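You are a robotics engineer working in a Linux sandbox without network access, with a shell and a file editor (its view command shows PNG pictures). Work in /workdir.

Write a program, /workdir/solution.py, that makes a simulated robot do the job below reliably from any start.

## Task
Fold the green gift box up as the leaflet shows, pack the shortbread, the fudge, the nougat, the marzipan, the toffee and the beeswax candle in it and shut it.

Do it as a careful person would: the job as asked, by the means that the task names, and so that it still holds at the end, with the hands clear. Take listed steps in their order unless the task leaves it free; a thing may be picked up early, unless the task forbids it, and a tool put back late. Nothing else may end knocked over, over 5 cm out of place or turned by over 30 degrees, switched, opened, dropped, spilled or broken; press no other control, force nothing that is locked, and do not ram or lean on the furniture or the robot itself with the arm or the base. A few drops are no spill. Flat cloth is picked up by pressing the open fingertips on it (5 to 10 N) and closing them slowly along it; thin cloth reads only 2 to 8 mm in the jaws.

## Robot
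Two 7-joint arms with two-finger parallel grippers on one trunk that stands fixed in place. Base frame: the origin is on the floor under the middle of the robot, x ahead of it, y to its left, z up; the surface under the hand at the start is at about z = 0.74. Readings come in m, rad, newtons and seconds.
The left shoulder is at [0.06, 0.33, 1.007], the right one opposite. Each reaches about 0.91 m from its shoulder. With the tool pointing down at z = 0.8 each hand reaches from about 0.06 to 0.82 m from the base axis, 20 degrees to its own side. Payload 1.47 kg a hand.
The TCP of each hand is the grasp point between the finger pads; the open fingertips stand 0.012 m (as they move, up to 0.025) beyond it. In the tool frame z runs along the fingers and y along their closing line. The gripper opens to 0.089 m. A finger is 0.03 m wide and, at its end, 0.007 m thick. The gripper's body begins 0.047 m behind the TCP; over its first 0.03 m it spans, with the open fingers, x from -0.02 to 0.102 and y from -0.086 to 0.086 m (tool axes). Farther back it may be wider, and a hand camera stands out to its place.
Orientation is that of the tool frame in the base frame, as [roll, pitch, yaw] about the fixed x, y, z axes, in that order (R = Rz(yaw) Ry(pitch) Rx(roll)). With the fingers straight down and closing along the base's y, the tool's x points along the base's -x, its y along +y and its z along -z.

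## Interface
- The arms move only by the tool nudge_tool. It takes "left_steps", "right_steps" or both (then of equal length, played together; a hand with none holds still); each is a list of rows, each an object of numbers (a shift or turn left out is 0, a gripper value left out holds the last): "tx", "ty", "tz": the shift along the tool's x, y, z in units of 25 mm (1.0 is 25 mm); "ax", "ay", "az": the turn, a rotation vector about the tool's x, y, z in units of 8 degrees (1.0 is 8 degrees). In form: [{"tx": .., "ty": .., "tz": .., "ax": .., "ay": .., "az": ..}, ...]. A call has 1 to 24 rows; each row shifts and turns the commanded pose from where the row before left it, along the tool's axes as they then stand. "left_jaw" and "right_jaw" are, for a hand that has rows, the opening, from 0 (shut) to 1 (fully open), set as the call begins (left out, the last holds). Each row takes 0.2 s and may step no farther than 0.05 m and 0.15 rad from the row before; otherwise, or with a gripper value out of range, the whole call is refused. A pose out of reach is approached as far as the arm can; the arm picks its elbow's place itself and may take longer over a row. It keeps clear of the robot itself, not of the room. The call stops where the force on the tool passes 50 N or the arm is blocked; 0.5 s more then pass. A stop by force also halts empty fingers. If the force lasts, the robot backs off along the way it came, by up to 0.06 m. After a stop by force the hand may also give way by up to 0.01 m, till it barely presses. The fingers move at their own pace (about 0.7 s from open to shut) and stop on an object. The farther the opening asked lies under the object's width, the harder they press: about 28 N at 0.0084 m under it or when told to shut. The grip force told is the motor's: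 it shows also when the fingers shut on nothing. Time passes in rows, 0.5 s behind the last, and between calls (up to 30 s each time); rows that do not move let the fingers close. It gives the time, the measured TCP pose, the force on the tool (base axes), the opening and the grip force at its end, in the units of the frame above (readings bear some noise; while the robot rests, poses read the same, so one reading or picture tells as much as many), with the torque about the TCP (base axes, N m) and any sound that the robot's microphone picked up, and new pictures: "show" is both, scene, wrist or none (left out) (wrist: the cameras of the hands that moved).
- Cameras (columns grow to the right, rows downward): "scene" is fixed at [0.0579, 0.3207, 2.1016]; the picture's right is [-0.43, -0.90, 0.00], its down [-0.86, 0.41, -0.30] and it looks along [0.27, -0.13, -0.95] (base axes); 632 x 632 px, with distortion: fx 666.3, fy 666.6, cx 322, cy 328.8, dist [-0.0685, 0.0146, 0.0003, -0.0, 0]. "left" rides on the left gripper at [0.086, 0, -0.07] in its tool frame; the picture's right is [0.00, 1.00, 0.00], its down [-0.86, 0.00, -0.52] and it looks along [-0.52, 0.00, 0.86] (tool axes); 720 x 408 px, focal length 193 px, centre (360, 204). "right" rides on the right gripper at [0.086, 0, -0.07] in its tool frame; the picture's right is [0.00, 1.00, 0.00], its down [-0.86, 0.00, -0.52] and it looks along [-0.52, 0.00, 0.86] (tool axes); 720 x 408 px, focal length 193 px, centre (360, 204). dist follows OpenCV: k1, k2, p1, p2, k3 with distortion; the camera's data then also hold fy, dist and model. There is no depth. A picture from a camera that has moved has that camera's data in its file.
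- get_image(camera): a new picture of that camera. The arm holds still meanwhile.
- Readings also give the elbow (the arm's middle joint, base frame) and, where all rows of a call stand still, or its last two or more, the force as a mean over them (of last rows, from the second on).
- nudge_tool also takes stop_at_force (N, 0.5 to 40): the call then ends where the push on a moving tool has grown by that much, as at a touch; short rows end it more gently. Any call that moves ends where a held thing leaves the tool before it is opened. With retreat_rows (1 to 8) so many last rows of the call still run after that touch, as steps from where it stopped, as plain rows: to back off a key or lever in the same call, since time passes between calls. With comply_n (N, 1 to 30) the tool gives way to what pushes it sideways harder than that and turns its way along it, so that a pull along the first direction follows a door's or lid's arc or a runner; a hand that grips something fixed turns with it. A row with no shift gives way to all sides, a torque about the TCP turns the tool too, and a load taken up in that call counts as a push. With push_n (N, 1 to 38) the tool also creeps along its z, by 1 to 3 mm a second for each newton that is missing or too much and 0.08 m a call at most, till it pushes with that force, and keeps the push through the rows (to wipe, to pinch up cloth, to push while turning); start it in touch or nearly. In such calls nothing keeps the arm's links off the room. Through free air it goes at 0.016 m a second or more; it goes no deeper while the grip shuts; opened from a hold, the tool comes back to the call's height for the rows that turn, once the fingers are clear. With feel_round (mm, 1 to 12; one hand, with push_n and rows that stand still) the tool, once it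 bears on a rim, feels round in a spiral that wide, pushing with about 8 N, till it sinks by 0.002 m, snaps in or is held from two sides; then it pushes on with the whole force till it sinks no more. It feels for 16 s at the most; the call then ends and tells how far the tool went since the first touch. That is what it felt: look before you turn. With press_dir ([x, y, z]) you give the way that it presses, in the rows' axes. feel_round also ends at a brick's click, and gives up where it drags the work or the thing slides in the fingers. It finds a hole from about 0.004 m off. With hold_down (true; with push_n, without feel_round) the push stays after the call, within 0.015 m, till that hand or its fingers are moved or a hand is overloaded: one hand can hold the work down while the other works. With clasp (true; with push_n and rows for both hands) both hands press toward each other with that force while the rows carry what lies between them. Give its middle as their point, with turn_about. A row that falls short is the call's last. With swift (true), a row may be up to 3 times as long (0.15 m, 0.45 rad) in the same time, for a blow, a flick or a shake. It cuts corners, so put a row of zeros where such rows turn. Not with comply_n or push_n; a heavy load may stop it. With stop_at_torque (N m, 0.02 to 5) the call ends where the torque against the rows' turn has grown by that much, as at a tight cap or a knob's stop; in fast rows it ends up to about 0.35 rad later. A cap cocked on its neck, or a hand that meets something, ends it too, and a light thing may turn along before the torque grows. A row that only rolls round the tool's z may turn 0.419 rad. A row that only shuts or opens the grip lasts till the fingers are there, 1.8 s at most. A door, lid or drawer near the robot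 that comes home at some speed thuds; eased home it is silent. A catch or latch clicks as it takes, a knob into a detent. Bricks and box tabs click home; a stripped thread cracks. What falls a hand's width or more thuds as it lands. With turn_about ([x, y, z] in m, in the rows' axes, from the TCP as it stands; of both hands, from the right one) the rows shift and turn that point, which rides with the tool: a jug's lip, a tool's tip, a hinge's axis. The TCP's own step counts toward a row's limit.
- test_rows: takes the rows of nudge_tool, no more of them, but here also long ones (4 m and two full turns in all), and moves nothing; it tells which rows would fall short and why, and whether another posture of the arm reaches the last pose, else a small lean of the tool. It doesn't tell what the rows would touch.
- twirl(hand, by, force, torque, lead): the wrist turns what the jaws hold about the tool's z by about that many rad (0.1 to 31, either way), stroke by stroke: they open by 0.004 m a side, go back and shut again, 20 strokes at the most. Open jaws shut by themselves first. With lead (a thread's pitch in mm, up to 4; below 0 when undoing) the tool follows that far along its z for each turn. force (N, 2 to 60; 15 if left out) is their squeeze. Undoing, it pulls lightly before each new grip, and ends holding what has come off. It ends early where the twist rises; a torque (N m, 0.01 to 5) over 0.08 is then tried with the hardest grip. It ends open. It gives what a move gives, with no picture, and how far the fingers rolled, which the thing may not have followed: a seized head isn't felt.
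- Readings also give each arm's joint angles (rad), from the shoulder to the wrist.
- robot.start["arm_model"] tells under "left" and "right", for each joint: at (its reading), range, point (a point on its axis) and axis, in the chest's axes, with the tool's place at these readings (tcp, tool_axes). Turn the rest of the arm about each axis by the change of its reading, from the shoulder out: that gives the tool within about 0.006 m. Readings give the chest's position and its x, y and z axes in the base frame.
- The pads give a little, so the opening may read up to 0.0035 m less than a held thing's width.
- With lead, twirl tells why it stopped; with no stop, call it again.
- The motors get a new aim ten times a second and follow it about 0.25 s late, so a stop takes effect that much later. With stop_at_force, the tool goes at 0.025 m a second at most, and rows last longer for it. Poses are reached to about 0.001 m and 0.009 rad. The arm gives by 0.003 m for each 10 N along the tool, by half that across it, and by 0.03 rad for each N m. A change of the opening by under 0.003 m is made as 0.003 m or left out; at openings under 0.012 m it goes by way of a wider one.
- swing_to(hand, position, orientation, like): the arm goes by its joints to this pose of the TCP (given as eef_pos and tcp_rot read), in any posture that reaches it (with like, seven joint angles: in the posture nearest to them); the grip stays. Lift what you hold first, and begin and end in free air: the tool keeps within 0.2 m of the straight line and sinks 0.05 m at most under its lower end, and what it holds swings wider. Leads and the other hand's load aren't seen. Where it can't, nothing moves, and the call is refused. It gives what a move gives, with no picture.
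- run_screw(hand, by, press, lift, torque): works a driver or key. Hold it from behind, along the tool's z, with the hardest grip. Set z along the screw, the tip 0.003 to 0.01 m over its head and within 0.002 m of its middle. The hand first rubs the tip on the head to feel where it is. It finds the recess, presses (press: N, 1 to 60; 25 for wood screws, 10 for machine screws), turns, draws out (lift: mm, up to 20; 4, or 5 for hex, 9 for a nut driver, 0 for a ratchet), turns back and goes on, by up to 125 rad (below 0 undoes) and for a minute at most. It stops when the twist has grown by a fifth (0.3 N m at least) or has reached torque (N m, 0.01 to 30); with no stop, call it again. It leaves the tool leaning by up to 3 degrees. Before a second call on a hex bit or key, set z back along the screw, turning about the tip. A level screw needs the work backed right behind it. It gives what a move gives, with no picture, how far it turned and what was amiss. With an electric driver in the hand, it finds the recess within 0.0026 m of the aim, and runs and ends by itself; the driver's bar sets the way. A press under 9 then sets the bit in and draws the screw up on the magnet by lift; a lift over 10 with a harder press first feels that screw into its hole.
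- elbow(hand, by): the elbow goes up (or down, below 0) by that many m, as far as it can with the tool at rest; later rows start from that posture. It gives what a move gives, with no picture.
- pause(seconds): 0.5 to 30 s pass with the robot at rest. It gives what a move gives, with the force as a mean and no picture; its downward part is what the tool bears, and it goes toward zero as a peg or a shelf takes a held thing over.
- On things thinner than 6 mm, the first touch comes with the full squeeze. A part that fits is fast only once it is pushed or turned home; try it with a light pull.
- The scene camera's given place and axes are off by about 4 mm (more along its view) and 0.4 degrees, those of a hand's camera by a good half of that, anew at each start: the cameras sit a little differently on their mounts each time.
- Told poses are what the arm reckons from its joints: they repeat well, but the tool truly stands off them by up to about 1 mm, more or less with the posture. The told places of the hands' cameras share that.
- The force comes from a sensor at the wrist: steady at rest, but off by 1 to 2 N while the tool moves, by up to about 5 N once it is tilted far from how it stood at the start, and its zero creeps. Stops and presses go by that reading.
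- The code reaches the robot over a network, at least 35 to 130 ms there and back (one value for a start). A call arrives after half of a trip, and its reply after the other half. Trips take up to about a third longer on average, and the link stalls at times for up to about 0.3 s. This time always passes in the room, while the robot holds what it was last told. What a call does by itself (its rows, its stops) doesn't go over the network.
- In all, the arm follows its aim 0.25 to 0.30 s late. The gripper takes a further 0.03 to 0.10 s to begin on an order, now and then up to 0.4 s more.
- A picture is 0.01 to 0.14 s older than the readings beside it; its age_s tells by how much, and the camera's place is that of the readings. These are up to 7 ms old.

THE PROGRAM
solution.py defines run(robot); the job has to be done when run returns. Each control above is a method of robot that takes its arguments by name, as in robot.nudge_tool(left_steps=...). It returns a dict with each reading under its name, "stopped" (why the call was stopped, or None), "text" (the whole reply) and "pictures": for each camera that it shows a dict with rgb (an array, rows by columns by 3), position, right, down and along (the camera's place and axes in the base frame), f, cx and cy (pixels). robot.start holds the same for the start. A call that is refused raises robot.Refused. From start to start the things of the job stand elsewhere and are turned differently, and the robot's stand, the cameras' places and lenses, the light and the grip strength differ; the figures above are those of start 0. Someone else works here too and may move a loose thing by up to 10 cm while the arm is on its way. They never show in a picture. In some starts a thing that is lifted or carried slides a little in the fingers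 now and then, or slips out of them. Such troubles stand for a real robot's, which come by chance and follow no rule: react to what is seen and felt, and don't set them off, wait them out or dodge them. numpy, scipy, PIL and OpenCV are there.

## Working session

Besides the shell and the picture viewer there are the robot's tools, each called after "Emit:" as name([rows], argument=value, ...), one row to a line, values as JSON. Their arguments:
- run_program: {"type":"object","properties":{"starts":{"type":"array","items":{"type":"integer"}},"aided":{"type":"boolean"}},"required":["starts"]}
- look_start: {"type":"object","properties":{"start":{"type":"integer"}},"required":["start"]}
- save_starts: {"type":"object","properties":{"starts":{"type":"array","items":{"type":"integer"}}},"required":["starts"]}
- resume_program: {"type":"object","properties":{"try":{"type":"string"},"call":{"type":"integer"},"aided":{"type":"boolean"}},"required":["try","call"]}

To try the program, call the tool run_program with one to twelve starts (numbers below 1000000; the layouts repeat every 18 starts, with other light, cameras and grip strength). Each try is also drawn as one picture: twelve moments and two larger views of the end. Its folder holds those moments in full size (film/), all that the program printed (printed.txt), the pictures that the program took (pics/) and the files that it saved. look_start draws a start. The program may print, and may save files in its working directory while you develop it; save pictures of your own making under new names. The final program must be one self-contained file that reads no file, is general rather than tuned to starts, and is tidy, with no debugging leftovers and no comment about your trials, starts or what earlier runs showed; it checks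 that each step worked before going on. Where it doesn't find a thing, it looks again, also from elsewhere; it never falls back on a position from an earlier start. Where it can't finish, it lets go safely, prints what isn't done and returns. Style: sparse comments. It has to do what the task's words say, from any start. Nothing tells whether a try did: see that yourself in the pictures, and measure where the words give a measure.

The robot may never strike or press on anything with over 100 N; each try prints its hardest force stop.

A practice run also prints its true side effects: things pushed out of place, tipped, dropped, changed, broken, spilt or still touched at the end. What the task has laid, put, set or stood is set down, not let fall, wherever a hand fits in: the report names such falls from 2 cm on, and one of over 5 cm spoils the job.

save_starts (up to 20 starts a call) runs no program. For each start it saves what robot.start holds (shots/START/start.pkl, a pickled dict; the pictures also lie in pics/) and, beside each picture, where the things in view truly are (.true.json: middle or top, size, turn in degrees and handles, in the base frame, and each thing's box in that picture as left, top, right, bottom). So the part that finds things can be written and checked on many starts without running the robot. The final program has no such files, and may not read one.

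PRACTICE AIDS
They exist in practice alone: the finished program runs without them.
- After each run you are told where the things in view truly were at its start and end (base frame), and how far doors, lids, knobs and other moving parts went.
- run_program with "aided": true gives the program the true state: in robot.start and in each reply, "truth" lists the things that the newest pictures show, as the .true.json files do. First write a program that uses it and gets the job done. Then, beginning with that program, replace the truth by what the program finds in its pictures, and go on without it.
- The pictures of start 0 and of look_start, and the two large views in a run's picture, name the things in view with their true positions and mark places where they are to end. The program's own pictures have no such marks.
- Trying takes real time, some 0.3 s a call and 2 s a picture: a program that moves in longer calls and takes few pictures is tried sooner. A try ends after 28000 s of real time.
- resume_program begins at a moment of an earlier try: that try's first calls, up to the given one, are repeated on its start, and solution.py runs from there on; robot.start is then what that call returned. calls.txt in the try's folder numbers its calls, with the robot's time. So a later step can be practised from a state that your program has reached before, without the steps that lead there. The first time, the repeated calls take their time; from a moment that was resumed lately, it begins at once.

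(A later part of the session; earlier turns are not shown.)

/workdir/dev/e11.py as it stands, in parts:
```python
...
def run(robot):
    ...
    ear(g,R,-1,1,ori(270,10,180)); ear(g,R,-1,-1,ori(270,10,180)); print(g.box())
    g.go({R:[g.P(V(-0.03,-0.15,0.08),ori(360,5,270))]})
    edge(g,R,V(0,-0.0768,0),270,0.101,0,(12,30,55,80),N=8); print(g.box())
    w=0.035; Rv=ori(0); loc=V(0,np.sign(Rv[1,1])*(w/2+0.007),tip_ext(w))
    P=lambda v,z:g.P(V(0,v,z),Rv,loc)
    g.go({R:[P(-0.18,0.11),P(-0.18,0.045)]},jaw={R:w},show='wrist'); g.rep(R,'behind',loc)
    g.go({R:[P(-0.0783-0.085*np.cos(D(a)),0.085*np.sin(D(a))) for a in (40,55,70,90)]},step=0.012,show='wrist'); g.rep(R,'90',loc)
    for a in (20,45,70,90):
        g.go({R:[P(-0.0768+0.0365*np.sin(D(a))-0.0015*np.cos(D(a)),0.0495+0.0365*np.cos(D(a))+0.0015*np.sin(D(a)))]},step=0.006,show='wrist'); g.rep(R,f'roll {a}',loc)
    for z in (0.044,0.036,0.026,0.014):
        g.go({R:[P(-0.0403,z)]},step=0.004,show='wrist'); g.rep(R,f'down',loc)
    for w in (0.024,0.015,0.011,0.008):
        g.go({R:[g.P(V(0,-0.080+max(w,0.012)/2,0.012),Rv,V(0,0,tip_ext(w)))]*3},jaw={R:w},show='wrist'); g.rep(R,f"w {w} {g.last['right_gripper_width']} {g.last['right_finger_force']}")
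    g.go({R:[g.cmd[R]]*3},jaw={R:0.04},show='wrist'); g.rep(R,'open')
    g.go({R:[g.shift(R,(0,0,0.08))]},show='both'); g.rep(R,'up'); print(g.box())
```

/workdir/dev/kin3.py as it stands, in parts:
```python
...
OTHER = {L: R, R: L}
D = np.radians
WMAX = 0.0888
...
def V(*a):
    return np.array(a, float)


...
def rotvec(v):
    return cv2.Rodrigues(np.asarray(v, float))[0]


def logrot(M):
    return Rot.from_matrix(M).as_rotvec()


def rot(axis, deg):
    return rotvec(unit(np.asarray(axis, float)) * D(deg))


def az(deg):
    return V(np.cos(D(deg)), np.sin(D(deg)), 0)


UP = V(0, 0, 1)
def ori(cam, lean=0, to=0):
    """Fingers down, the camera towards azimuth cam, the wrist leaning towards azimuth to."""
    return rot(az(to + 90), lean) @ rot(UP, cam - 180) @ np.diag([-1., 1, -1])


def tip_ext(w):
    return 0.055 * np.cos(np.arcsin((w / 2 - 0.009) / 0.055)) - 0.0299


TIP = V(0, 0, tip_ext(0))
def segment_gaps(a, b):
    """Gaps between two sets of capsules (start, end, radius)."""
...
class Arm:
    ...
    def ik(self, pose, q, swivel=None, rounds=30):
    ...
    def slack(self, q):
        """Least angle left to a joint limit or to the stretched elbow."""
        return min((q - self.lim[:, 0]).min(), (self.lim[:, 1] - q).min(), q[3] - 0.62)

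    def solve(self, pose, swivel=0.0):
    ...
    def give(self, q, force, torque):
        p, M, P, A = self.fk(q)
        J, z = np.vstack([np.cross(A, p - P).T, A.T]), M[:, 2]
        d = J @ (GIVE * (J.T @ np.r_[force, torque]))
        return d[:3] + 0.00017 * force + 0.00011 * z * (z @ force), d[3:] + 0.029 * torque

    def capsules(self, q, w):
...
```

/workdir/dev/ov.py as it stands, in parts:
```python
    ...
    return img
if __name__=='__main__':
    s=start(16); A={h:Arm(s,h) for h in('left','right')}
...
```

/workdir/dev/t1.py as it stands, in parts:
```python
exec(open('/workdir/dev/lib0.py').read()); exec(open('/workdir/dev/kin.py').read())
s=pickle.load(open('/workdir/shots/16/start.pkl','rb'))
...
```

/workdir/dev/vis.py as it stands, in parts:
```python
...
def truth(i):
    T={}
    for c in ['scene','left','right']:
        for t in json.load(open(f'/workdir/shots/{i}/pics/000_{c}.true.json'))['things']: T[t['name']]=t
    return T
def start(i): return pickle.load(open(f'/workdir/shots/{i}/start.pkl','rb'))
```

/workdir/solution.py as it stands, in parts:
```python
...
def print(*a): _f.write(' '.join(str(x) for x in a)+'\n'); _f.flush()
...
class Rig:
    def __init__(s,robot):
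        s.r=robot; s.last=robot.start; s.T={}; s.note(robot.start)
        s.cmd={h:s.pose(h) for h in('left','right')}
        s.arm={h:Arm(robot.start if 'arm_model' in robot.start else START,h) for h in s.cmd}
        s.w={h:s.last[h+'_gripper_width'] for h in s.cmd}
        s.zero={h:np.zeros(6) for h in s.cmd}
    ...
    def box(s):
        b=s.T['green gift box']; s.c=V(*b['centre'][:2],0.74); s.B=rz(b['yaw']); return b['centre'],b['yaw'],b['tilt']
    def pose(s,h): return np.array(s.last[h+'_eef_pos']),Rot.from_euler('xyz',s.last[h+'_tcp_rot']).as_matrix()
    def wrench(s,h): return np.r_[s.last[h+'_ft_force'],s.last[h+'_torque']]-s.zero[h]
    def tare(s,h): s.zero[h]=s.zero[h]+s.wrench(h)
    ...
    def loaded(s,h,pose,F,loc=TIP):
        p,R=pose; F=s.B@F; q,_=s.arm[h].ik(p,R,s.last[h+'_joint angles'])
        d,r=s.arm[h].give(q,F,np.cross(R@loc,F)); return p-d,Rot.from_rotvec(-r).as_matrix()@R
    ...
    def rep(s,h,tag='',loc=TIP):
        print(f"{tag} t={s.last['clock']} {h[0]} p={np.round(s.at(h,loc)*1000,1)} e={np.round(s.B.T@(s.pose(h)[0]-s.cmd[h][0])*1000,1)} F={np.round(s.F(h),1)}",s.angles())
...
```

```bash
cd /workdir && cat > dev/rig3.py <<'E'


TABLE = 0.74
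CARD = 0.003


class Failed(Exception):
    pass


def lowest(M, w=0):
    """The fingertip corner (tool frame) that lies lowest with the tool turned by M."""
    return V(-0.015 * np.clip(M[2, 0] * 20, -1, 1), -(w / 2 + 0.007) * np.clip(M[2, 1] * 20, -1, 1), tip_ext(w))


def raised(pose, dz):
    return pose[0] + dz * UP, pose[1]


def split(M):
    """An orientation as the lean's rotation vector and the camera's azimuth."""
    axis = np.cross(UP, -M[:, 2])
    lean = axis / (np.linalg.norm(axis) + 1e-12) * np.arccos(np.clip(-M[2, 2], -1, 1))
    x = rotvec(-lean) @ M[:, 0]
    return lean, np.degrees(np.arctan2(x[1], x[0]))


class Hands:
    def __init__(self, robot):
        self.robot, self.last = robot, robot.start
        model = robot.start if 'arm_model' in robot.start else START  # DEV
        self.arm = {h: Arm(model, h) for h in (L, R)}
        self.cmd = {h: self.pose(h) for h in (L, R)}
        self.jaw = {h: self.width(h) for h in (L, R)}
        self.zero = {h: np.zeros(6) for h in (L, R)}
        self.fence = []

    def pose(self, h):
        return np.array(self.last[h + '_eef_pos']), Rot.from_euler('xyz', self.last[h + '_tcp_rot']).as_matrix()

    def joints(self, h):
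        return np.array(self.last[h + '_joint angles'])

    def width(self, h):
        return self.last[h + '_gripper_width']

    def wrench(self, h):
        return np.r_[self.last[h + '_ft_force'], self.last[h + '_torque']] - self.zero[h]

    def tare(self, h):
        self.zero[h] = self.zero[h] + self.wrench(h)

    def call(self, control, **args):
        self.last = getattr(self.robot, control)(**args)
        trace(self, control, args)  # DEV
        return self.last

    def wait(self, seconds):
        self.call('pause', seconds=seconds)

    def sync(self, h):
        """Work the commanded pose out from the measured one and the load."""
        p, M = self.pose(h)
        w = self.wrench(h)
        d, r = self.arm[h].give(self.joints(h), w[:3], w[3:])
        self.cmd[h] = p - d, rotvec(-r) @ M

    def loaded(self, h, pose, force, point):
        """The command that holds the tool at pose while force acts on that point of it."""
        q = self.arm[h].ik(pose, self.joints(h))
        d, r = self.arm[h].give(self.joints(h) if q is None else q, force, np.cross(pose[1] @ point, force))
        return pose[0] - d, rotvec(-r) @ pose[1]

    def move(self, paths, step=0.04, jaw=None, show=None, **mode):
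        """Lead the hands through lists of poses. Returns why the move was stopped, or None."""
        seq = {h: [self.cmd[h]] for h in paths}
        for i in range(max(map(len, paths.values()))):
            legs = {h: (seq[h][-1], P[min(i, len(P) - 1)]) for h, P in paths.items()}
            turns = {h: logrot(a[1].T @ b[1]) for h, (a, b) in legs.items()}
            n = int(np.ceil(max(max(np.linalg.norm(b[0] - a[0]) / step, np.linalg.norm(turns[h]) / 0.148, 1e-3)
                                for h, (a, b) in legs.items()) - 1e-6))
            for h, (a, b) in legs.items():
                seq[h] += [(a[0] + (b[0] - a[0]) * k / n, a[1] @ rotvec(turns[h] * k / n)) for k in range(1, n + 1)]
        total = len(seq[h]) - 1
        for first in range(0, total, 24):
            end, args = min(total, first + 24), dict(mode)
            for h, S in seq.items():
                rows = [np.r_[a[1].T @ (b[0] - a[0]) / 0.025, logrot(a[1].T @ b[1]) / D(8)]
                        for a, b in zip(S[first:end], S[first + 1:end + 1])]
                args[h + '_steps'] = [dict(zip(('tx', 'ty', 'tz', 'ax', 'ay', 'az'), map(float, r))) for r in rows]
                if jaw and h in jaw:
                    self.jaw[h] = jaw[h]
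                    args[h + '_jaw'] = float(np.clip(jaw[h] / WMAX, 0, 1))
                self.cmd[h] = S[end]
            if show and end == total:
                args['show'] = show
            stopped = self.call('nudge_tool', **args)['stopped']
            if stopped or 'push_n' in mode:
                for h in seq:
                    self.sync(h)
            if stopped:
                return stopped

    def grip(self, h, w, rows=3):
        self.move({h: [self.cmd[h]] * rows}, jaw={h: w})

    def shifted(self, h, d):
        return self.cmd[h][0] + d, self.cmd[h][1]

    def swing(self, h, pose):
        q = self.arm[h].solve(pose)
        self.call('swing_to', hand=h, position=pose[0].tolist(), like=q.tolist(),
                  orientation=Rot.from_matrix(pose[1]).as_euler('xyz').tolist())
        self.cmd[h] = pose

    def follow(self, h, poses, q=None):
        """The joint angles along a list of poses, and how safely the arm gets through them (1: well)."""
        arm, Q = self.arm[h], []
        for pose in poses:
            q = arm.solve(pose) if q is None else arm.ik(pose, q, 0.8 * q[2])
            if q is None:
                return None, -9
            Q.append(q)
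        return Q, min(min(arm.slack(q) / 0.12, (abs(q[5]) - 0.05) / 0.2) for q in Q)

    def room(self, caps):
        """How far the arm stays in front of the stands at the back of the table."""
        P, r = np.vstack(caps[:2]), np.tile(caps[2], 2)
        high = P[:, 2] - TABLE
        gap = 1.0
        for edge, normal, lo, hi in self.fence:
            along = (P - edge) @ np.cross(UP, normal)
            before = (0.36 * high - (P - edge) @ normal) * 0.94
            beside = np.maximum(np.maximum(lo - along, along - hi), high - 0.27)
            gap = min(gap, (np.maximum(before, beside) - r).min())
        return gap

    def route(self, h, goal, floor, via=None):
        """The ways to a pose, turning either way round, with the fingertips above floor."""
        poses = []
        ways = [[]]
        for (a, A), (b, B) in zip([self.cmd[h]] + ([via] if via else []), ([via] if via else []) + [goal]):
            (la, ca), (lb, cb) = split(A), split(B)
            a, b, short = a + A @ TIP, b + B @ TIP, (cb - ca + 180) % 360 - 180
            over = [V(*x[:2], max(x[2], floor)) for x in (a, b)]
            legs = []
            for turn in (short, short - np.copysign(360, short)):
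                n = int(np.ceil(max(np.linalg.norm(over[1] - over[0]) / 0.04,
                                    np.hypot(D(turn), np.linalg.norm(lb - la)) / 0.14, 1)))
                poses = []
                for t in np.linspace(0, 1, n + 1):
                    M = rotvec(la + t * (lb - la)) @ ori(ca + t * turn)
                    poses.append((over[0] + t * (over[1] - over[0]) - M @ TIP, M))
                legs.append(poses)
            ways = [w + leg for w in ways for leg in legs]
        return [w + [goal] for w in ways]

    def park(self, h):
        return V(0.3, 0.52 if h == L else -0.22, 0.98), ori(45 if h == L else -10)

    def travel(self, h, goal, w, floor=0.085, show=None):
        """Go through free air to goal, clear of the other arm and the stands."""
        o = OTHER[h]
        other = self.arm[o].capsules(self.joints(o), self.jaw[o])
        wide = max(w, self.jaw[h])
        mid = (self.cmd[h][0] + goal[0]) / 2
        mid[2] = max(mid[2], TABLE + floor)
        away = V(-0.04, 0.1 if h == L else -0.1, 0.03)
        vias = [None] + [(mid + d, M) for d in (away, 2 * away, V(0.06, away[1], 0.06))
                         for M in (goal[1], self.cmd[h][1])] + [self.park(h)]
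        best = -9, None
        for via in vias:
            for way in self.route(h, goal, TABLE + floor, via):
                Q, score = self.follow(h, way, self.joints(h))
                if score > best[0]:
                    for q in Q[1:]:
                        caps = self.arm[h].capsules(q, wide)
                        score = min(score, segment_gaps(caps, other).min() / 0.02, self.room(caps) / 0.004)
                    if score > best[0]:
                        best = score, way
            if best[0] >= 0.8:
                break
        note(f'travel {h} score {best[0]:.2f} via {vias.index(via) if via is None else 1}')  # DEV
        if best[0] < 0:
            return False
        if self.move({h: best[1]}, step=0.045, jaw={h: w}, show=show):
            raise Failed(f'the {h} hand met something on its way')
        p, M = self.pose(h)
        if np.linalg.norm(p - goal[0]) > 0.002 or np.linalg.norm(logrot(M @ goal[1].T)) > 0.015:
            self.cmd[h] = p, M
            self.move({h: [goal]}, show=show)
            if np.linalg.norm(self.pose(h)[0] - goal[0]) > 0.004:
                raise Failed(f'the {h} hand cannot reach its work')
        self.tare(h)
        return True

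    def reach(self, h, goal, w, floor=0.085, show=None):
        """As travel, but the other hand, which must be free, makes way if need be."""
        o = OTHER[h]
        if not (self.travel(h, goal, w, floor, show) or
                self.travel(o, self.park(o), self.jaw[o], floor) and self.travel(h, goal, w, floor, show)):
            raise Failed(f'no free way for the {h} hand')
E
cat > dev/fold3.py <<'E'


HALF_U, HALF_V = 0.0965, 0.0768


def radial(out, deg):
    return az(out) * np.cos(D(deg)) + UP * np.sin(D(deg))


class Job:
    def __init__(self, robot):
        self.g = Hands(robot)
        self.centre, self.axes = None, None
        self.held = None

    def P(self, p, M, point=TIP):
        """The TCP pose that puts a point of the tool at p; p and M are in the box's frame."""
        M = self.axes @ M
        return self.centre + self.axes @ np.asarray(p, float) - M @ point, M

    def at(self, h, point=TIP):
        p, M = self.g.pose(h)
        return self.axes.T @ (p + M @ point - self.centre)

    def force(self, h):
        return self.axes.T @ self.g.wrench(h)[:3]

    def fence_off(self):
        u, corner = self.axes[:, 0], max((self.centre + self.axes @ V(0.1455, v, 0) for v in (-0.13, 0.25)), key=lambda p: p[0])
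        self.g.fence = [(self.centre + 0.155 * u, u, -0.15, 0.33), (corner + V(0.02, 0, 0), V(1, 0, 0), -1, 1)]

    def stance(self, spot, M):
        pose = self.P(V(*spot, CARD), M, lowest(M))
        return [raised(pose, 0.06), pose]

    def stances(self, h, spots):
        to = 90 if h == L else 270
        turns = [ori(to + cam, lean, to + off) for lean in (25, 33) for cam, off in
                 ((0, 0), (0, -35), (0, 35), (60, -35), (-60, 35), (60, 0), (-60, 0), (90, -70), (-90, 70))]
        return [(spot, M) for M in turns for spot in spots]

    def rate(self, h, poses, w):
        Q, score = self.g.follow(h, poses)
        if score < 0:
            return score, None
        caps = tuple(np.concatenate(x) for x in zip(*(self.g.arm[h].capsules(q, w) for q in Q)))
        return min(score, self.g.room(caps) / 0.004, 1), caps

    def arrange(self, ways, spots, floor=0.085):
        """Choose among ways (hand, jaw, key poses, detail) and hold the box down with the other hand."""
        g, stances, best = self.g, {}, (0, None, None)
        for h in {OTHER[way[0]] for way in ways}:
            options = self.stances(h, spots[h])
            if self.held and self.held[0] == h and self.held[1] in spots[h]:
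                options.insert(0, self.held[1:])
            rated = [(self.rate(h, self.stance(*s), 0), s) for s in options]
            stances[h] = [(score - 0.002 * i, caps, s) for i, ((score, caps), s) in enumerate(rated) if score > 0]
        for i, way in enumerate(ways):
            h, w, keys, _ = way
            score, caps = self.rate(h, keys, w)
            for steady, other, s in stances[OTHER[h]]:
                keep = 0.15 * bool(self.held and self.held[2] is s[1]) - 0.004 * i
                if min(score, steady) + keep > best[0] and score > 0:
                    total = min(score, steady, segment_gaps(caps, other).min() / 0.03) + keep
                    if total > best[0] and total > keep + 0.1:
                        best = total, way, s
        if best[1] is None:
            raise Failed('the arms cannot reach this fold')
        _, (h, w, keys, detail), (spot, M) = best
        note(f'arrange {h} score {best[0]:.2f} way {[x is best[1] for x in ways].index(True)} hold {spot} {np.round(split(M)[1])} {np.round(np.degrees(split(M)[0]))}')  # DEV
        o = OTHER[h]
        if not (self.held and self.held[2] is M and g.travel(h, keys[0], w, floor)):
            self.let_go()
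            above = self.stance(spot, M)[0]
            if not g.travel(o, above, 0, floor):
                g.reach(h, keys[0], w, floor)
                g.reach(o, above, 0, floor)
            if not g.travel(h, keys[0], w, floor):
                g.reach(h, keys[0], w, floor)
                g.reach(o, above, 0, floor)
            self.hold(o, spot, M)
        return h, detail

    def hold(self, h, spot, M, force=26):
        g, pose = self.g, self.stance(spot, M)[1]
        g.move({h: [raised(pose, 0.006)]})
        g.tare(h)
        g.move({h: [pose, g.loaded(h, pose, 0.7 * force * UP, lowest(M))]}, step=0.005)
        self.rep(h, 'hold', lowest(M))  # DEV
        for _ in range(3):
            lack = force - g.wrench(h)[2]
            if abs(lack) < 5:
                self.held = h, spot, M
                return
            g.move({h: [g.loaded(h, g.cmd[h], lack * UP, lowest(M))]}, step=0.005)
            self.rep(h, 'hold', lowest(M))  # DEV
        raise Failed('the box cannot be held down')

    def let_go(self):
        if self.held:
            h, self.held = self.held[0], None
            pose = self.g.pose(h)
            self.g.move({h: [pose, raised(pose, 0.004), raised(pose, 0.06)]})

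    def flap_turn(self, out, cam, skew, tilt):
        return rot(az(out), skew) @ ori(cam, tilt, out)

    def pad(self, M, out, w):
        return V(lowest(M)[0], np.sign(M[:, 1] @ az(out)) * w / 2, tip_ext(w))

    def lift_edge(self, h, hinge, out, length, M, stops, force, w=0.055):
        """Bear on a flap's cut edge with one pad and take it up along its arc."""
        g, o, pad = self.g, az(out), self.pad(M, out, w)
        p = hinge + o * (length + 0.004)
        g.move({h: [self.P(p + 0.005 * UP, M, pad)]})
        g.tare(h)
        p[2] = -0.0004
        g.move({h: [self.P(p, M, pad), self.P(p - 0.006 * o, M, pad)]}, step=0.003)
        self.rep(h, 'in', pad)  # DEV
        inward = lambda a: (M.T @ -radial(out, a)).tolist()
        g.move({h: [g.shifted(h, 0.0004 * k * UP) for k in range(1, 6)]}, push_n=force + 1, press_dir=inward(0))
        self.rep(h, 'in', pad)  # DEV
        hinge = self.at(h, pad) - o * length
        for a1 in stops:
            d = self.at(h, pad) - hinge
            a0 = np.degrees(np.arctan2(d[2], o @ d))
            arc = [g.loaded(h, self.P(hinge + length * radial(out, a), M, pad), self.axes @ radial(out, a) * force, pad)[0]
                   for a in np.linspace(a0, a1, 6)]
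            g.move({h: [g.shifted(h, x - arc[0]) for x in arc[1:]]}, push_n=force, press_dir=inward((a0 + a1) / 2), show=SHOW if a1 == stops[-1] else None)
            self.rep(h, f'a{a1}', pad)  # DEV
        p = self.at(h, pad)
        g.move({h: [self.P(p, M, pad), self.P(p + 0.012 * UP + 0.01 * o, M, pad)]}, step=0.006, show=SHOW)
        self.rep(h, 'up', pad)  # DEV

    def over_pose(self, hinge, out, cam, skew, a, r):
        M = self.flap_turn(out, cam, skew, np.interp(a, (40, 120), (3, 25)))
        back = V(lowest(M)[0], -np.sign(M[:, 1] @ az(out)) * 0.007, TIP[2])
        return self.P(hinge + 0.0015 * UP + r * radial(out, a) + 0.0015 * radial(out, a - 90), M, back)

    def flap(self, hands, hinge, out, length, spots, most, dwell, r):
        """Fold a flat flap up and well over, so that it stays about upright."""
        ways = []
        for skew in (0, 12, -12, 24, -24):
            for h in hands:
                for cam in sorted((out + 90, out - 90), key=lambda c: az(c)[1] * (1 if h == R else -1)):
                    M = self.flap_turn(out, cam, skew, 5)
                    pad, edge = self.pad(M, out, 0.055), hinge + az(out) * (length + 0.004)
                    keys = [self.P(edge + 0.06 * UP, M, pad), self.P(edge, M, pad), self.P(hinge + length * radial(out, 80), M, pad),
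                            self.over_pose(hinge, out, cam, skew, 90, r), self.over_pose(hinge, out, cam, skew, most, r)]
                    ways.append((h, 0.055, keys, (cam, skew)))
        h, (cam, skew) = self.arrange(ways, spots)
        g = self.g
        self.lift_edge(h, hinge, out, length, self.flap_turn(out, cam, skew, 5), (22, 48, 75), 12)
        M, p = self.flap_turn(out, cam, skew, 3), hinge + az(out) * (length + 0.008)
        g.move({h: [self.P(p + (length + 0.011) * UP, M), self.P(p + (length + 0.011) * UP, M), self.P(p + 0.015 * UP, M, V(lowest(M)[0], 0, TIP[2]))]}, jaw={h: 0}, step=0.02)
        g.move({h: [self.over_pose(hinge, out, cam, skew, a, r) for a in np.linspace(60, most, 6)]}, step=0.008, show=SHOW)
        self.rep(h, 'over')  # DEV
        g.wait(dwell)
        back = [self.over_pose(hinge, out, cam, skew, a, r) for a in np.linspace(most - 20, 62, 4)]
        g.move({h: back + [raised(back[-1], 0.045)]}, step=0.015, show=SHOW)
        self.rep(h, 'rel')  # DEV
        return h, cam

    def side(self, s):
        h = L if s > 0 else R
        spots = {L: [(0.045, 0.02), (0.0, 0.05)], R: [(-0.035, -0.02), (0.0, -0.05)]}
        return self.flap([h], V(s * HALF_U, s * 0.005, 0), 90 - 90 * s, 0.049, spots, 139, 4, 0.03)

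    def drag(self, h, p, M, shift):
        """Pinch an upright wall at p and slide the box over the table."""
        g, w = self.g, 0.04
        self.let_go()
        g.reach(h, self.P(p + 0.04 * UP, M), w)
        g.move({h: [self.P(p, M)]}, step=0.02)
        g.grip(h, 0)
        self.rep(h, 'pinch')  # DEV
        g.move({h: [self.P(p + shift, M)]}, step=0.012)
        g.grip(h, w)
        self.centre = self.centre + self.axes @ shift
        g.move({h: [self.P(p + 0.04 * UP, M)]}, show=SHOW)

    def ear_pose(self, su, sv, M, a):
        e = V(-su * np.sin(D(a)), sv * np.cos(D(a)), 0)
        n = V(-su * np.cos(D(a)), -sv * np.sin(D(a)), 0)
        stand = 0.0015 + 0.015 * abs(M[:, 0] @ n) + 0.007 * abs(M[:, 1] @ n) + max(0, -0.022 * M[:, 2] @ n)
        return self.P(V(su * HALF_U, sv * 0.0733, 0.026) + 0.037 * e - stand * n, M)

    def ear(self, su, sv):
        ways = []
        first = L if sv > 0 else R
        for lean, to in [(10, 90 * sv)] + [(25, t) for t in range(0, 360, 45)]:
            for h in (first, OTHER[first]):
                for cam in (0, 45, -45, 90, -90):
                    cam += 90 if h == L else 270
                    if lean < 15 or az(cam) @ az(to) < 0.5:
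                        M = ori(cam, lean, to)
                        keys = [self.ear_pose(su, sv, M, a) for a in (-25, 60, 145)]
                        ways.append((h, 0, [raised(keys[0], 0.05)] + keys, M))
        spots = {L: [(0.0, 0.05), (0.045, 0.02), (0.0, 0.15)], R: [(0.0, -0.05), (-0.035, -0.02), (0.0, -0.1)]}
        h, M = self.arrange(ways, spots)
        self.g.move({h: [self.ear_pose(su, sv, M, a) for a in np.linspace(-25, 145, 9)]}, step=0.015, show=SHOW)
        self.rep(h, 'ear')  # DEV
        back = [self.ear_pose(su, sv, M, a) for a in (120, 95, 70, 60)]
        self.g.move({h: back + [raised(back[-1], 0.05)]}, step=0.02, show=SHOW)
        self.rep(h, 'rel')  # DEV
E
cat > dev/dbg3.py <<'E'


import pickle, time
np.set_printoptions(precision=3, suppress=True, linewidth=200)
START = None
SHOW = 'wrist'
_f = open('log.txt', 'w')
TRUTH = {}


def note(*a):
    _f.write(' '.join(str(x) for x in a) + '\n'); _f.flush()


CALLS = [0]


def trace(g, control, args):
    o = g.last; CALLS[0] += 1
    for t in o.get('truth', []) or []: TRUTH[t['name']] = t
    for l in o['text'].split('\n'):
        if l.strip() and not l.startswith(('clock', 'left_', 'right_', 'chest', 'stopped in', 'left joints', 'right joints')) and 'stops so far' not in l: note('   |', l[:220])
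    if o['stopped']: note('   stopped:', o['stopped'][:150])
    c = [g.arm[h].capsules(g.joints(h), g.width(h)) for h in (L, R)]
    gap = segment_gaps(*c).min()
    if gap < 0.015: note(f'   GAP {gap:.3f}')


def angles(o):
    return ' '.join(f"{''.join(w[0] for w in t['name'][15:].split()) if t['name'][15:] not in ('lid','tuck') else t['name'][15:]}={t['now']:.0f}" for t in o.get('truth', []) or [] if t['name'].startswith('green gift box ') and 'now' in t and abs(t['now']) > 0.5)


def _rep(s, h, tag='', point=TIP):
    g = s.g
    note(f"#{CALLS[0]} {tag} t={g.last['clock']} {h[0]} p={np.round(s.at(h, point) * 1000, 1)} F={np.round(s.force(h), 1)} j3={g.joints(h)[2]:.2f}", angles(g.last))


def _true(s, fresh=True):
    if getattr(s.g.robot, 'dry', False) and s.centre is not None: return
    for t in s.g.last.get('truth', []) or []: TRUTH[t['name']] = t
    b = TRUTH['green gift box']
    c = V(*b['centre'][:2], TABLE)
    if s.centre is not None: note('box moved', np.round(s.axes.T @ (c - s.centre) * 1000, 1), b['yaw'], b['tilt'], b['centre'])
    s.centre, s.axes = c, rot(UP, b['yaw'])


Job.rep = _rep
Job.true = _true
E
cat > dev/fake.py <<'E'
import sys,os,re; sys.path.insert(0,'/workdir/dev')
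import numpy as np, kin3 as K, vis
from scipy.spatial.transform import Rotation as Rot
class Fake:
    dry=True
    class Refused(Exception): pass
    def __init__(s,i,box=None):
        st=vis.start(i); s.arm={h:K.Arm(st,h) for h in('left','right')}
        s.q={h:np.array(st[h+'_joint angles']) for h in s.arm}; s.w={h:0.0888 for h in s.arm}
        s.cmd={h:(np.array(st[h+'_eef_pos']),Rot.from_euler('xyz',st[h+'_tcp_rot']).as_matrix()) for h in s.arm}
        T=vis.truth(i)
        if box is not None: T['green gift box'].update(centre=[box[0],box[1],0.741],yaw=box[2])
        s.start=dict(st,truth=list(T.values())); s.t=0; s.gap=1; s.bad=[]; s.n=0
    def reply(s):
        o=dict(clock=round(s.t,1),stopped=None,text='',pictures={}); s.n+=1
        for h in s.arm:
            p,M=s.cmd[h]; w=s.w[h]
            low=min((p+M@K.V(x,y,K.tip_ext(w)))[2] for x in(-.015,.015) for y in(-w/2-.007,w/2+.007))
            F=np.zeros(3);T=np.zeros(3)
            if low<0.743 and w<0.001:
                c=s.arm[h].give(s.q[h],K.UP,np.zeros(3))[0][2]; F[2]=(0.743-low)/c; p=p+K.UP*(0.743-low)
            o.update({h+'_eef_pos':p,h+'_tcp_rot':Rot.from_matrix(M).as_euler('xyz'),h+'_joint angles':s.q[h],h+'_gripper_width':w,h+'_ft_force':F,h+'_torque':T,h+'_finger_force':0})
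        return o
    def nudge_tool(s,**a):
        H=[h for h in s.arm if h+'_steps' in a]; n=len(a[H[0]+'_steps']); assert 1<=n<=24
        for h in H:
            if h+'_jaw' in a: s.w[h]=a[h+'_jaw']*0.0888
        for k in range(n):
            for h in H:
                r=a[h+'_steps'][k]; p,M=s.cmd[h]; t=np.array([r[x] for x in('tx','ty','tz')])*0.025; v=np.radians([8*r[x] for x in('ax','ay','az')])
                assert np.linalg.norm(t)<=0.0501 and (np.linalg.norm(v)<=0.1501 or np.linalg.norm(v[:2])<1e-6 and abs(v[2])<0.419)
                s.cmd[h]=(p+M@t,M@K.rotvec(v)); q=s.arm[h].ik(s.cmd[h],s.q[h],0.9*s.q[h][2])
                if q is None or s.arm[h].slack(q)<0: s.bad.append((s.n,h,'reach'))
                if q is not None: s.q[h]=q
            g=K.segment_gaps(*[s.arm[h].capsules(s.q[h],s.w[h]) for h in s.arm]).min(); s.gap=min(s.gap,g)
            if g<0.005: s.bad.append((s.n,'gap',round(g,3)))
        s.t+=0.2*n+0.7; return s.reply()
    def swing_to(s,hand,position,orientation,like):
        s.cmd[hand]=(np.array(position),Rot.from_euler('xyz',orientation).as_matrix()); s.q[hand]=np.array(like); s.t+=5; return s.reply()
    def pause(s,seconds): s.t+=seconds; return s.reply()
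def one(a):
    i,box=a
    d=f'/tmp/dry/{i}' if box is None else '/tmp/dry/r%.3f'%box[0]; os.makedirs(d,exist_ok=True); os.chdir(d)
    G={}; exec(compile(open('/workdir/solution.py').read(),'solution.py','exec'),G); f=Fake(i,box); import time; t=time.process_time()
    try: G['run'](f); res='ok'
    except G['Failed'] as e: res='FAILED '+str(e)
    log=open('log.txt').read()
    sc=' '.join(m[0][0].upper()+m[1] for m in re.findall(r'arrange (\w+) score (\S+)',log))
    tr=[float(x) for x in re.findall(r'travel \w+ score (\S+)',log)]
    return f"{i if box is None else np.round(box,3)} {res} t={f.t:.0f} cpu={time.process_time()-t:.0f} gap={f.gap:.3f} {sc} tr={len(tr)}/{sum(x<0 for x in tr)}/{min([x for x in tr if x>=0]+[9])} {f.bad[:2]}"
if __name__=='__main__':
    from multiprocessing import Pool
    A=[(int(x),None) for x in sys.argv[1:]] or [(i,None) for i in range(18)]
    with Pool(2) as p:
        for r in p.imap(one,A): print(r,flush=True)
E
cat > dev/e13.py <<'E'


def run(robot):
    j = Job(robot); g = j.g; j.true(); j.fence_off()
    g.swing(L, g.park(L)); g.swing(R, g.park(R))
    h, cam = j.side(-1); j.true()
    j.drag(R, V(-HALF_U - 0.003, 0, 0.028), ori(cam, 6, 180), V(-0.035, 0, 0)); j.true()
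    j.side(1); j.true()
    for su, sv in ((1, 1), (-1, 1), (-1, -1), (1, -1)):
        j.ear(su, sv); j.true()
    ways = []
    for skew in (0, -10, -20):
        for cam in (0, 180):
            M = j.flap_turn(270, cam, skew, 5); pad = j.pad(M, 270, 0.055)
            ways.append((R, 0.055, [j.P(V(0, v, z), M, pad) for v, z in ((-0.182, 0.06), (-0.182, 0), (-0.09, 0.1), (-0.085, 0.012))], (cam, skew)))
    h, (cam, skew) = j.arrange(ways, {L: [(0.0, 0.05)]})
    j.lift_edge(R, V(0, -HALF_V, 0), 270, 0.101, j.flap_turn(270, cam, skew, 5), (12, 30, 55, 80), 8); j.true()
    w = 0.035; M = j.flap_turn(270, cam, skew, 0); loc = V(0, np.sign(M[1, 1]) * (w / 2 + 0.007), tip_ext(w))
    P = lambda v, z: j.P(V(0, v, z), M, loc)
    g.move({R: [P(-0.18, 0.11), P(-0.18, 0.045)]}, jaw={R: w}, show='wrist'); j.rep(R, 'behind', loc)
    g.move({R: [P(-0.0783 - 0.085 * np.cos(D(a)), 0.085 * np.sin(D(a))) for a in (40, 55, 70, 90)]}, step=0.012, show='wrist'); j.rep(R, '90', loc)
    for a in (20, 45, 70, 90):
        g.move({R: [P(-0.0768 + 0.0365 * np.sin(D(a)) - 0.0015 * np.cos(D(a)), 0.0495 + 0.0365 * np.cos(D(a)) + 0.0015 * np.sin(D(a)))]}, step=0.006, show='wrist'); j.rep(R, f'roll {a}', loc)
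    for z in (0.044, 0.036, 0.026, 0.014):
        g.move({R: [P(-0.0403, z)]}, step=0.004, show='wrist'); j.rep(R, 'down', loc)
    for w in (0.024, 0.015, 0.011, 0.008):
        g.move({R: [j.P(V(0, -0.080 + max(w, 0.012) / 2, 0.012), M, V(0, 0, tip_ext(w)))] * 3}, jaw={R: w}, show='wrist'); j.rep(R, f"w {w} {g.width(R)} {g.last['right_finger_force']}")
    g.grip(R, 0.04); j.rep(R, 'open')
    g.move({R: [g.shifted(R, 0.08 * UP)]}, show='both'); j.rep(R, 'up'); j.true()
    j.let_go()
E
cat > b.sh <<'E'
cd /workdir; cat dev/kin3.py dev/rig3.py dev/fold3.py dev/dbg3.py "$@" > solution.py
E
sh b.sh dev/e13.py && export OMP_NUM_THREADS=1 && time python dev/fake.py
```

```text
0 ok t=172 cpu=2 gap=0.036 R0.98 L0.97 L1.15 L1.15 R1.00 R1.15 R0.97 tr=12/0/1.66 []
1 ok t=172 cpu=2 gap=0.039 R0.98 L0.97 L1.15 L1.15 R1.00 R1.15 R0.97 tr=12/0/1.96 []
2 ok t=174 cpu=2 gap=0.037 R0.98 L0.97 L1.15 L1.11 R1.00 R1.15 R0.97 tr=12/0/1.54 []
3 ok t=175 cpu=2 gap=0.036 R0.97 L0.97 L1.15 L1.11 R1.00 R1.15 R0.97 tr=12/0/1.96 []
4 ok t=173 cpu=2 gap=0.023 R0.98 L0.92 L1.15 L1.11 R1.00 R1.15 R0.97 tr=12/0/1.61 []
5 ok t=176 cpu=2 gap=0.025 R0.99 L0.98 L1.15 L1.15 R1.00 L0.86 R0.98 tr=13/0/1.23 []
6 ok t=172 cpu=2 gap=0.035 R0.98 L0.97 L1.15 L1.11 R1.00 R1.15 R0.97 tr=12/0/1.89 []
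7 ok t=172 cpu=2 gap=0.017 R0.98 L0.94 L1.13 L1.09 R1.00 R1.15 R0.97 tr=12/0/0.86 []
8 ok t=172 cpu=2 gap=0.039 R0.97 L0.97 L1.15 L1.15 R1.00 R1.15 R0.97 tr=12/0/1.31 []
9 ok t=169 cpu=2 gap=0.032 R0.99 L0.98 L1.15 L1.15 R1.00 R1.01 R0.97 tr=12/0/1.73 []
10 ok t=175 cpu=2 gap=0.038 R0.98 L0.93 L1.15 L1.11 R1.00 R1.15 R0.97 tr=12/0/1.19 []
11 ok t=170 cpu=2 gap=0.036 R0.98 L0.98 L1.15 L1.15 R1.00 R1.01 R0.97 tr=12/0/0.97 []
12 ok t=172 cpu=2 gap=0.023 R0.98 L0.97 L1.15 L1.15 R1.00 R1.15 R0.97 tr=12/0/1.17 []
13 ok t=177 cpu=2 gap=0.036 R0.98 L0.98 L1.15 L0.95 R1.00 R1.15 R0.97 tr=13/0/1.56 []
14 ok t=172 cpu=2 gap=0.035 R0.98 L0.97 L1.15 L1.15 R1.00 R1.15 R0.97 tr=12/0/1.44 []
15 ok t=176 cpu=2 gap=0.030 R0.98 L0.93 L1.15 L1.15 R1.00 R1.15 R0.97 tr=12/0/0.75 []
16 ok t=173 cpu=2 gap=0.036 R0.98 L0.97 L1.15 L1.15 R1.00 R1.15 R0.97 tr=12/0/1.8 []
17 ok t=174 cpu=2 gap=0.038 R0.98 L0.97 L1.15 L1.11 R1.00 R1.15 R0.97 tr=12/0/1.41 []
real	0m18.630s
user	0m35.503s
sys	0m0.134s
```

Emit:
run_program(starts=[3,7,5,1], aided=true)

```text
start 3: the program ran to its end; ended at 174 s after 91 calls; force stops 1, the hardest at 72 N; side effects: none; picture: runs/018_start3/film.png
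truly, at the start (base frame, m): green gift box middle [0.421, 0.12, 0.741], turned 6.0 degrees; shortbread middle [0.309, -0.157, 0.75], turned 174.0 degrees; green gift box inside top [0.421, 0.122, 0.743], turned 6.0 degrees; fudge middle [0.313, -0.075, 0.75], turned -84.0 degrees; nougat middle [0.259, -0.07, 0.75], turned -96.0 degrees; marzipan middle [0.376, -0.163, 0.749], turned 100.0 degrees; toffee middle [0.414, -0.238, 0.749], turned -97.0 degrees; beeswax candle middle [0.287, -0.229, 0.75], turned 101.0 degrees; orange flat plug middle [0.403, -0.343, 0.745], turned -95.0 degrees; brushroll leaflet middle [0.652, -0.2, 0.873], turned 85.0 degrees; orange round plug middle [0.4, -0.389, 0.746], turned -95.0 degrees; orange charging lead middle [0.303, -0.358, 0.742]; green gift box left side middle [0.301, 0.108, 0.741], turned to -0.0 degrees (shut 90.0, open 0.0); green gift box front wall middle [0.431, 0.02, 0.741], turned to -0.0 degrees (shut 90.0, open 0.0); green gift box left front ear middle [0.311, 0.006, 0.741], turned to -0.0 degrees (shut 90.0, open 0.0); green gift box inner wall middle [0.437, -0.034, 0.741], turned to -0.0 degrees (shut 90.0, open 0.0)
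truly, at the end (base frame, m): green gift box middle [0.432, 0.101, 0.742], turned 2.0 degrees; shortbread middle [0.309, -0.157, 0.75], turned 174.0 degrees; green gift box inside top [0.432, 0.103, 0.743], turned 2.0 degrees; fudge middle [0.301, -0.079, 0.75], turned -71.0 degrees; nougat middle [0.259, -0.07, 0.75], turned -96.0 degrees; marzipan middle [0.376, -0.163, 0.749], turned 100.0 degrees; toffee middle [0.414, -0.238, 0.749], turned -97.0 degrees; beeswax candle middle [0.287, -0.229, 0.75], turned 101.0 degrees; green gift box left back ear middle [0.326, 0.197, 0.765], turned to 1.3 degrees (shut 90.0, open 0.0); green gift box back wall middle [0.428, 0.201, 0.742], turned to 0.0 degrees (shut 90.0, open 0.0); green gift box left side middle [0.33, 0.097, 0.765], turned to 74.7 degrees (shut 90.0, open 0.0); green gift box left front ear middle [0.335, -0.006, 0.765], turned to 1.2 degrees (shut 90.0, open 0.0); green gift box front wall middle [0.437, 0.0, 0.742], turned to 0.0 degrees (shut 90.0, open 0.0); green gift box wall top middle [0.438, -0.027, 0.742], turned to -0.0 degrees (shut 90.0, open 0.0); green gift box right back ear middle [0.513, 0.187, 0.774], turned to 70.3 degrees (shut 90.0, open 0.0); green gift box left lid wing middle [0.314, 0.295, 0.742], turned to 0.0 degrees (shut 90.0, open 0.0)
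truly, parts that move: green gift box left side turns from 90 (shut) to 0 (open) degrees: -0 at the start, -0 to 130.7 on the way, 74.7 at the end; green gift box front wall turns from 90 (shut) to 0 (open) degrees: -0 at the start, -0 to 0.2 on the way, 0 at the end; green gift box left front ear turns from 90 (shut) to 0 (open) degrees: -0 at the start, -0 to 1.2 on the way, 1.2 at the end; green gift box inner wall turns from 90 (shut) to 0 (open) degrees: -0 at the start, -0 to 0.7 on the way, 0 at the end; green gift box lid flap turns from 90 (shut) to 0 (open) degrees: 0 at the start, 0 to 0 on the way, 0 at the end; green gift box left lid wing turns from 90 (shut) to 0 (open) degrees: 0 at the start, 0 to 0 on the way, 0 at the end; green gift box lid turns from 90 (shut) to 0 (open) degrees: 0 at the start, 0 to 0 on the way, -0 at the end; green gift box right side turns from 90 (shut) to 0 (open) degrees: 0 at the start, 0 to 118.1 on the way, 64.1 at the end

start 7: the program ran to its end; ended at 173 s after 91 calls; force stops 1, the hardest at 67 N; side effects: none; picture: runs/018_start7/film.png
truly, at the start (base frame, m): green gift box middle [0.354, 0.166, 0.741], turned -2.0 degrees; shortbread middle [0.314, -0.097, 0.75], turned -147.0 degrees; green gift box inside top [0.354, 0.167, 0.743], turned -2.0 degrees; fudge middle [0.464, -0.114, 0.75], turned -67.0 degrees; nougat middle [0.28, -0.19, 0.75], turned -99.0 degrees; marzipan middle [0.386, -0.088, 0.749], turned 73.0 degrees; toffee middle [0.544, -0.119, 0.749], turned 79.0 degrees; beeswax candle middle [0.385, -0.18, 0.75], turned -57.0 degrees; green gift box right side middle [0.474, 0.162, 0.741], turned to 0.0 degrees (shut 90.0, open 0.0); green gift box right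 front ear middle [0.471, 0.06, 0.741], turned to -0.0 degrees (shut 90.0, open 0.0); green gift box front wall middle [0.351, 0.065, 0.741], turned to -0.0 degrees (shut 90.0, open 0.0); green gift box right back ear middle [0.477, 0.262, 0.741], turned to 0.0 degrees (shut 90.0, open 0.0); green gift box wall top middle [0.35, 0.038, 0.741], turned to -0.0 degrees (shut 90.0, open 0.0); orange flat plug middle [0.457, -0.288, 0.745], turned -86.0 degrees; green gift box back wall middle [0.356, 0.266, 0.741], turned to -0.0 degrees (shut 90.0, open 0.0); orange charging lead middle [0.359, -0.317, 0.742]
truly, at the end (base frame, m): green gift box middle [0.328, 0.178, 0.742], turned -6.0 degrees; shortbread middle [0.305, -0.043, 0.75], turned -152.0 degrees; green gift box inside top [0.329, 0.179, 0.743], turned -6.0 degrees; fudge middle [0.464, -0.114, 0.75], turned -67.0 degrees; nougat middle [0.28, -0.19, 0.75], turned -99.0 degrees; marzipan middle [0.386, -0.088, 0.749], turned 73.0 degrees; toffee middle [0.544, -0.119, 0.749], turned 79.0 degrees; beeswax candle middle [0.385, -0.18, 0.75], turned -57.0 degrees; green gift box back wall middle [0.339, 0.278, 0.742], turned to 0.0 degrees (shut 90.0, open 0.0); green gift box left back ear middle [0.238, 0.288, 0.765], turned to 1.4 degrees (shut 90.0, open 0.0); green gift box left side middle [0.227, 0.189, 0.765], turned to 76.3 degrees (shut 90.0, open 0.0); green gift box left front ear middle [0.243, 0.101, 0.771], turned to 64.9 degrees (shut 90.0, open 0.0); green gift box front wall middle [0.318, 0.078, 0.742], turned to 0.6 degrees (shut 90.0, open 0.0); green gift box right back ear middle [0.419, 0.25, 0.773], turned to 71.3 degrees (shut 90.0, open 0.0); green gift box right front ear middle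 [0.4, 0.083, 0.774], turned to 63.4 degrees (shut 90.0, open 0.0); green gift box wall top middle [0.315, 0.05, 0.742], turned to -0.5 degrees (shut 90.0, open 0.0)
truly, parts that move: green gift box right side turns from 90 (shut) to 0 (open) degrees: 0 at the start, 0 to 120.4 on the way, 67.5 at the end; green gift box right front ear turns from 90 (shut) to 0 (open) degrees: -0 at the start, -0 to 127.5 on the way, 63.4 at the end; green gift box front wall turns from 90 (shut) to 0 (open) degrees: -0 at the start, -0 to 6.5 on the way, 0.6 at the end; green gift box right back ear turns from 90 (shut) to 0 (open) degrees: 0 at the start, 0 to 142.5 on the way, 71.3 at the end; green gift box wall top turns from 90 (shut) to 0 (open) degrees: -0 at the start, -0.5 to 5.6 on the way, -0.5 at the end; green gift box back wall turns from 90 (shut) to 0 (open) degrees: -0 at the start, -0 to -0 on the way, 0 at the end; green gift box lid flap turns from 90 (shut) to 0 (open) degrees: 0 at the start, 0 to 0 on the way, 0 at the end; green gift box left lid wing turns from 90 (shut) to 0 (open) degrees: 0 at the start, 0 to 0.1 on the way, 0.1 at the end

start 5: the program ran to its end; ended at 177 s after 94 calls; force stops 0; side effects: none; picture: runs/018_start5/film.png
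truly, at the start (base frame, m): green gift box middle [0.581, 0.22, 0.741], turned 29.0 degrees; shortbread middle [0.499, -0.187, 0.75], turned -46.0 degrees; green gift box inside top [0.58, 0.222, 0.743], turned 29.0 degrees; fudge middle [0.567, -0.1, 0.75], turned 175.0 degrees; nougat middle [0.707, -0.118, 0.75], turned 145.0 degrees; marzipan middle [0.494, -0.011, 0.749], turned -10.0 degrees; toffee middle [0.571, -0.041, 0.749], turned -109.0 degrees; beeswax candle middle [0.708, 0.018, 0.75], turned -120.0 degrees; orange charging lead middle [0.523, -0.258, 0.742]; orange flat plug middle [0.623, -0.238, 0.745], turned -92.0 degrees; orange round plug middle [0.622, -0.284, 0.746], turned -92.0 degrees; green gift box left back ear middle [0.427, 0.25, 0.741], turned to 0.0 degrees (shut 90.0, open 0.0); red flat plug middle [0.62, -0.338, 0.745], turned -92.0 degrees; green gift box left side middle [0.476, 0.162, 0.741], turned to -0.0 degrees (shut 90.0, open 0.0); red charging lead middle [0.52, -0.358, 0.742]; green gift box back wall middle [0.533, 0.309, 0.741], turned to -0.0 degrees (shut 90.0, open 0.0)
truly, at the end (base frame, m): green gift box middle [0.582, 0.222, 0.742], turned 29.0 degrees; shortbread middle [0.499, -0.187, 0.75], turned -46.0 degrees; green gift box inside top [0.581, 0.223, 0.743], turned 29.0 degrees; fudge middle [0.567, -0.1, 0.75], turned 175.0 degrees; nougat middle [0.707, -0.118, 0.75], turned 145.0 degrees; marzipan middle [0.494, -0.011, 0.749], turned -10.0 degrees; toffee middle [0.571, -0.041, 0.749], turned -109.0 degrees; beeswax candle middle [0.708, 0.018, 0.75], turned -120.0 degrees; green gift box back wall middle [0.533, 0.31, 0.742], turned to 0.0 degrees (shut 90.0, open 0.0); green gift box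 left back ear middle [0.428, 0.25, 0.743], turned to -0.0 degrees (shut 90.0, open 0.0); green gift box front wall middle [0.631, 0.134, 0.742], turned to 0.8 degrees (shut 90.0, open 0.0); green gift box left side middle [0.476, 0.163, 0.743], turned to 3.2 degrees (shut 90.0, open 0.0); green gift box wall top middle [0.644, 0.11, 0.742], turned to -0.5 degrees (shut 90.0, open 0.0); green gift box inner wall middle [0.657, 0.086, 0.742], turned to -0.5 degrees (shut 90.0, open 0.0); green gift box left front ear middle [0.526, 0.073, 0.743], turned to -0.0 degrees (shut 90.0, open 0.0); green gift box lid middle [0.486, 0.393, 0.742], turned to -0.0 degrees (shut 90.0, open 0.0)
truly, parts that move: green gift box left back ear turns from 90 (shut) to 0 (open) degrees: 0 at the start, 0 to 0 on the way, -0 at the end; green gift box left side turns from 90 (shut) to 0 (open) degrees: -0 at the start, -0 to 13.2 on the way, 3.2 at the end; green gift box back wall turns from 90 (shut) to 0 (open) degrees: -0 at the start, -0 to -0 on the way, 0 at the end; green gift box lid flap turns from 90 (shut) to 0 (open) degrees: -0 at the start, -0 to -0 on the way, -0 at the end; green gift box left lid wing turns from 90 (shut) to 0 (open) degrees: 0 at the start, 0 to 0 on the way, -0 at the end; green gift box lid turns from 90 (shut) to 0 (open) degrees: -0 at the start, -0 to -0 on the way, -0 at the end; green gift box right lid wing turns from 90 (shut) to 0 (open) degrees: 0 at the start, 0 to 0 on the way, 0 at the end; green gift box right side turns from 90 (shut) to 0 (open) degrees: 0 at the start, 0 to 0 on the way, 0 at the end

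start 1: the program ran to its end; ended at 172 s after 92 calls; force stops 1, the hardest at 56 N; side effects: none; picture: runs/018_start1/film.png
truly, at the start (base frame, m): green gift box middle [0.505, 0.124, 0.741], turned -3.0 degrees; shortbread middle [0.5, -0.26, 0.75], turned -166.0 degrees; green gift box inside top [0.506, 0.126, 0.743], turned -3.0 degrees; fudge middle [0.384, -0.073, 0.75], turned 151.0 degrees; nougat middle [0.407, -0.262, 0.75], turned 117.0 degrees; marzipan middle [0.466, -0.13, 0.749], turned 106.0 degrees; toffee middle [0.534, -0.118, 0.749], turned 14.0 degrees; beeswax candle middle [0.572, -0.193, 0.75], turned 70.0 degrees; orange flat plug middle [0.535, -0.357, 0.745], turned -86.0 degrees; orange charging lead middle [0.437, -0.386, 0.742]; green gift box left side middle [0.385, 0.132, 0.741], turned to 0.0 degrees (shut 90.0, open 0.0); orange round plug middle [0.538, -0.403, 0.746], turned -86.0 degrees; green gift box left back ear middle [0.391, 0.232, 0.741], turned to 0.0 degrees (shut 90.0, open 0.0); green gift box back wall middle [0.512, 0.225, 0.741], turned to -0.0 degrees (shut 90.0, open 0.0); green gift box left front ear middle [0.379, 0.029, 0.741], turned to -0.0 degrees (shut 90.0, open 0.0); green gift box front wall middle [0.499, 0.024, 0.741], turned to -0.0 degrees (shut 90.0, open 0.0)
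truly, at the end (base frame, m): green gift box middle [0.504, 0.118, 0.742], turned 0.0 degrees; shortbread middle [0.5, -0.26, 0.75], turned -166.0 degrees; green gift box inside top [0.504, 0.12, 0.743], turned 0.0 degrees; fudge middle [0.383, -0.077, 0.75], turned 155.0 degrees; nougat middle [0.407, -0.262, 0.75], turned 117.0 degrees; marzipan middle [0.466, -0.13, 0.749], turned 106.0 degrees; toffee middle [0.534, -0.118, 0.749], turned 14.0 degrees; beeswax candle middle [0.572, -0.193, 0.75], turned 70.0 degrees; green gift box back wall middle [0.503, 0.219, 0.742], turned to 0.0 degrees (shut 90.0, open 0.0); green gift box left back ear middle [0.4, 0.218, 0.765], turned to -0.2 degrees (shut 90.0, open 0.0); green gift box left side middle [0.401, 0.117, 0.765], turned to 75.0 degrees (shut 90.0, open 0.0); green gift box left front ear middle [0.405, 0.015, 0.766], turned to 7.2 degrees (shut 90.0, open 0.0); green gift box front wall middle [0.504, 0.017, 0.742], turned to 0.0 degrees (shut 90.0, open 0.0); green gift box wall top middle [0.504, -0.01, 0.742], turned to -0.0 degrees (shut 90.0, open 0.0); green gift box inner wall middle [0.504, -0.037, 0.742], turned to 0.0 degrees (shut 90.0, open 0.0); green gift box lid middle [0.502, 0.314, 0.742], turned to -0.0 degrees (shut 90.0, open 0.0)
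truly, parts that move: green gift box left side turns from 90 (shut) to 0 (open) degrees: 0 at the start, 0 to 130 on the way, 75 at the end; green gift box left back ear turns from 90 (shut) to 0 (open) degrees: 0 at the start, -0.2 to 0.7 on the way, -0.2 at the end; green gift box back wall turns from 90 (shut) to 0 (open) degrees: -0 at the start, -0 to 0.5 on the way, 0 at the end; green gift box left front ear turns from 90 (shut) to 0 (open) degrees: -0 at the start, -0.9 to 7.2 on the way, 7.2 at the end; green gift box front wall turns from 90 (shut) to 0 (open) degrees: -0 at the start, -0 to 0.6 on the way, 0 at the end; green gift box left lid wing turns from 90 (shut) to 0 (open) degrees: 0 at the start, 0 to 0.1 on the way, 0.1 at the end; green gift box lid flap turns from 90 (shut) to 0 (open) degrees: 0 at the start, 0 to 0 on the way, 0 at the end; green gift box inner wall turns from 90 (shut) to 0 (open) degrees: -0 at the start, -0 to 0.9 on the way, 0 at the end
```

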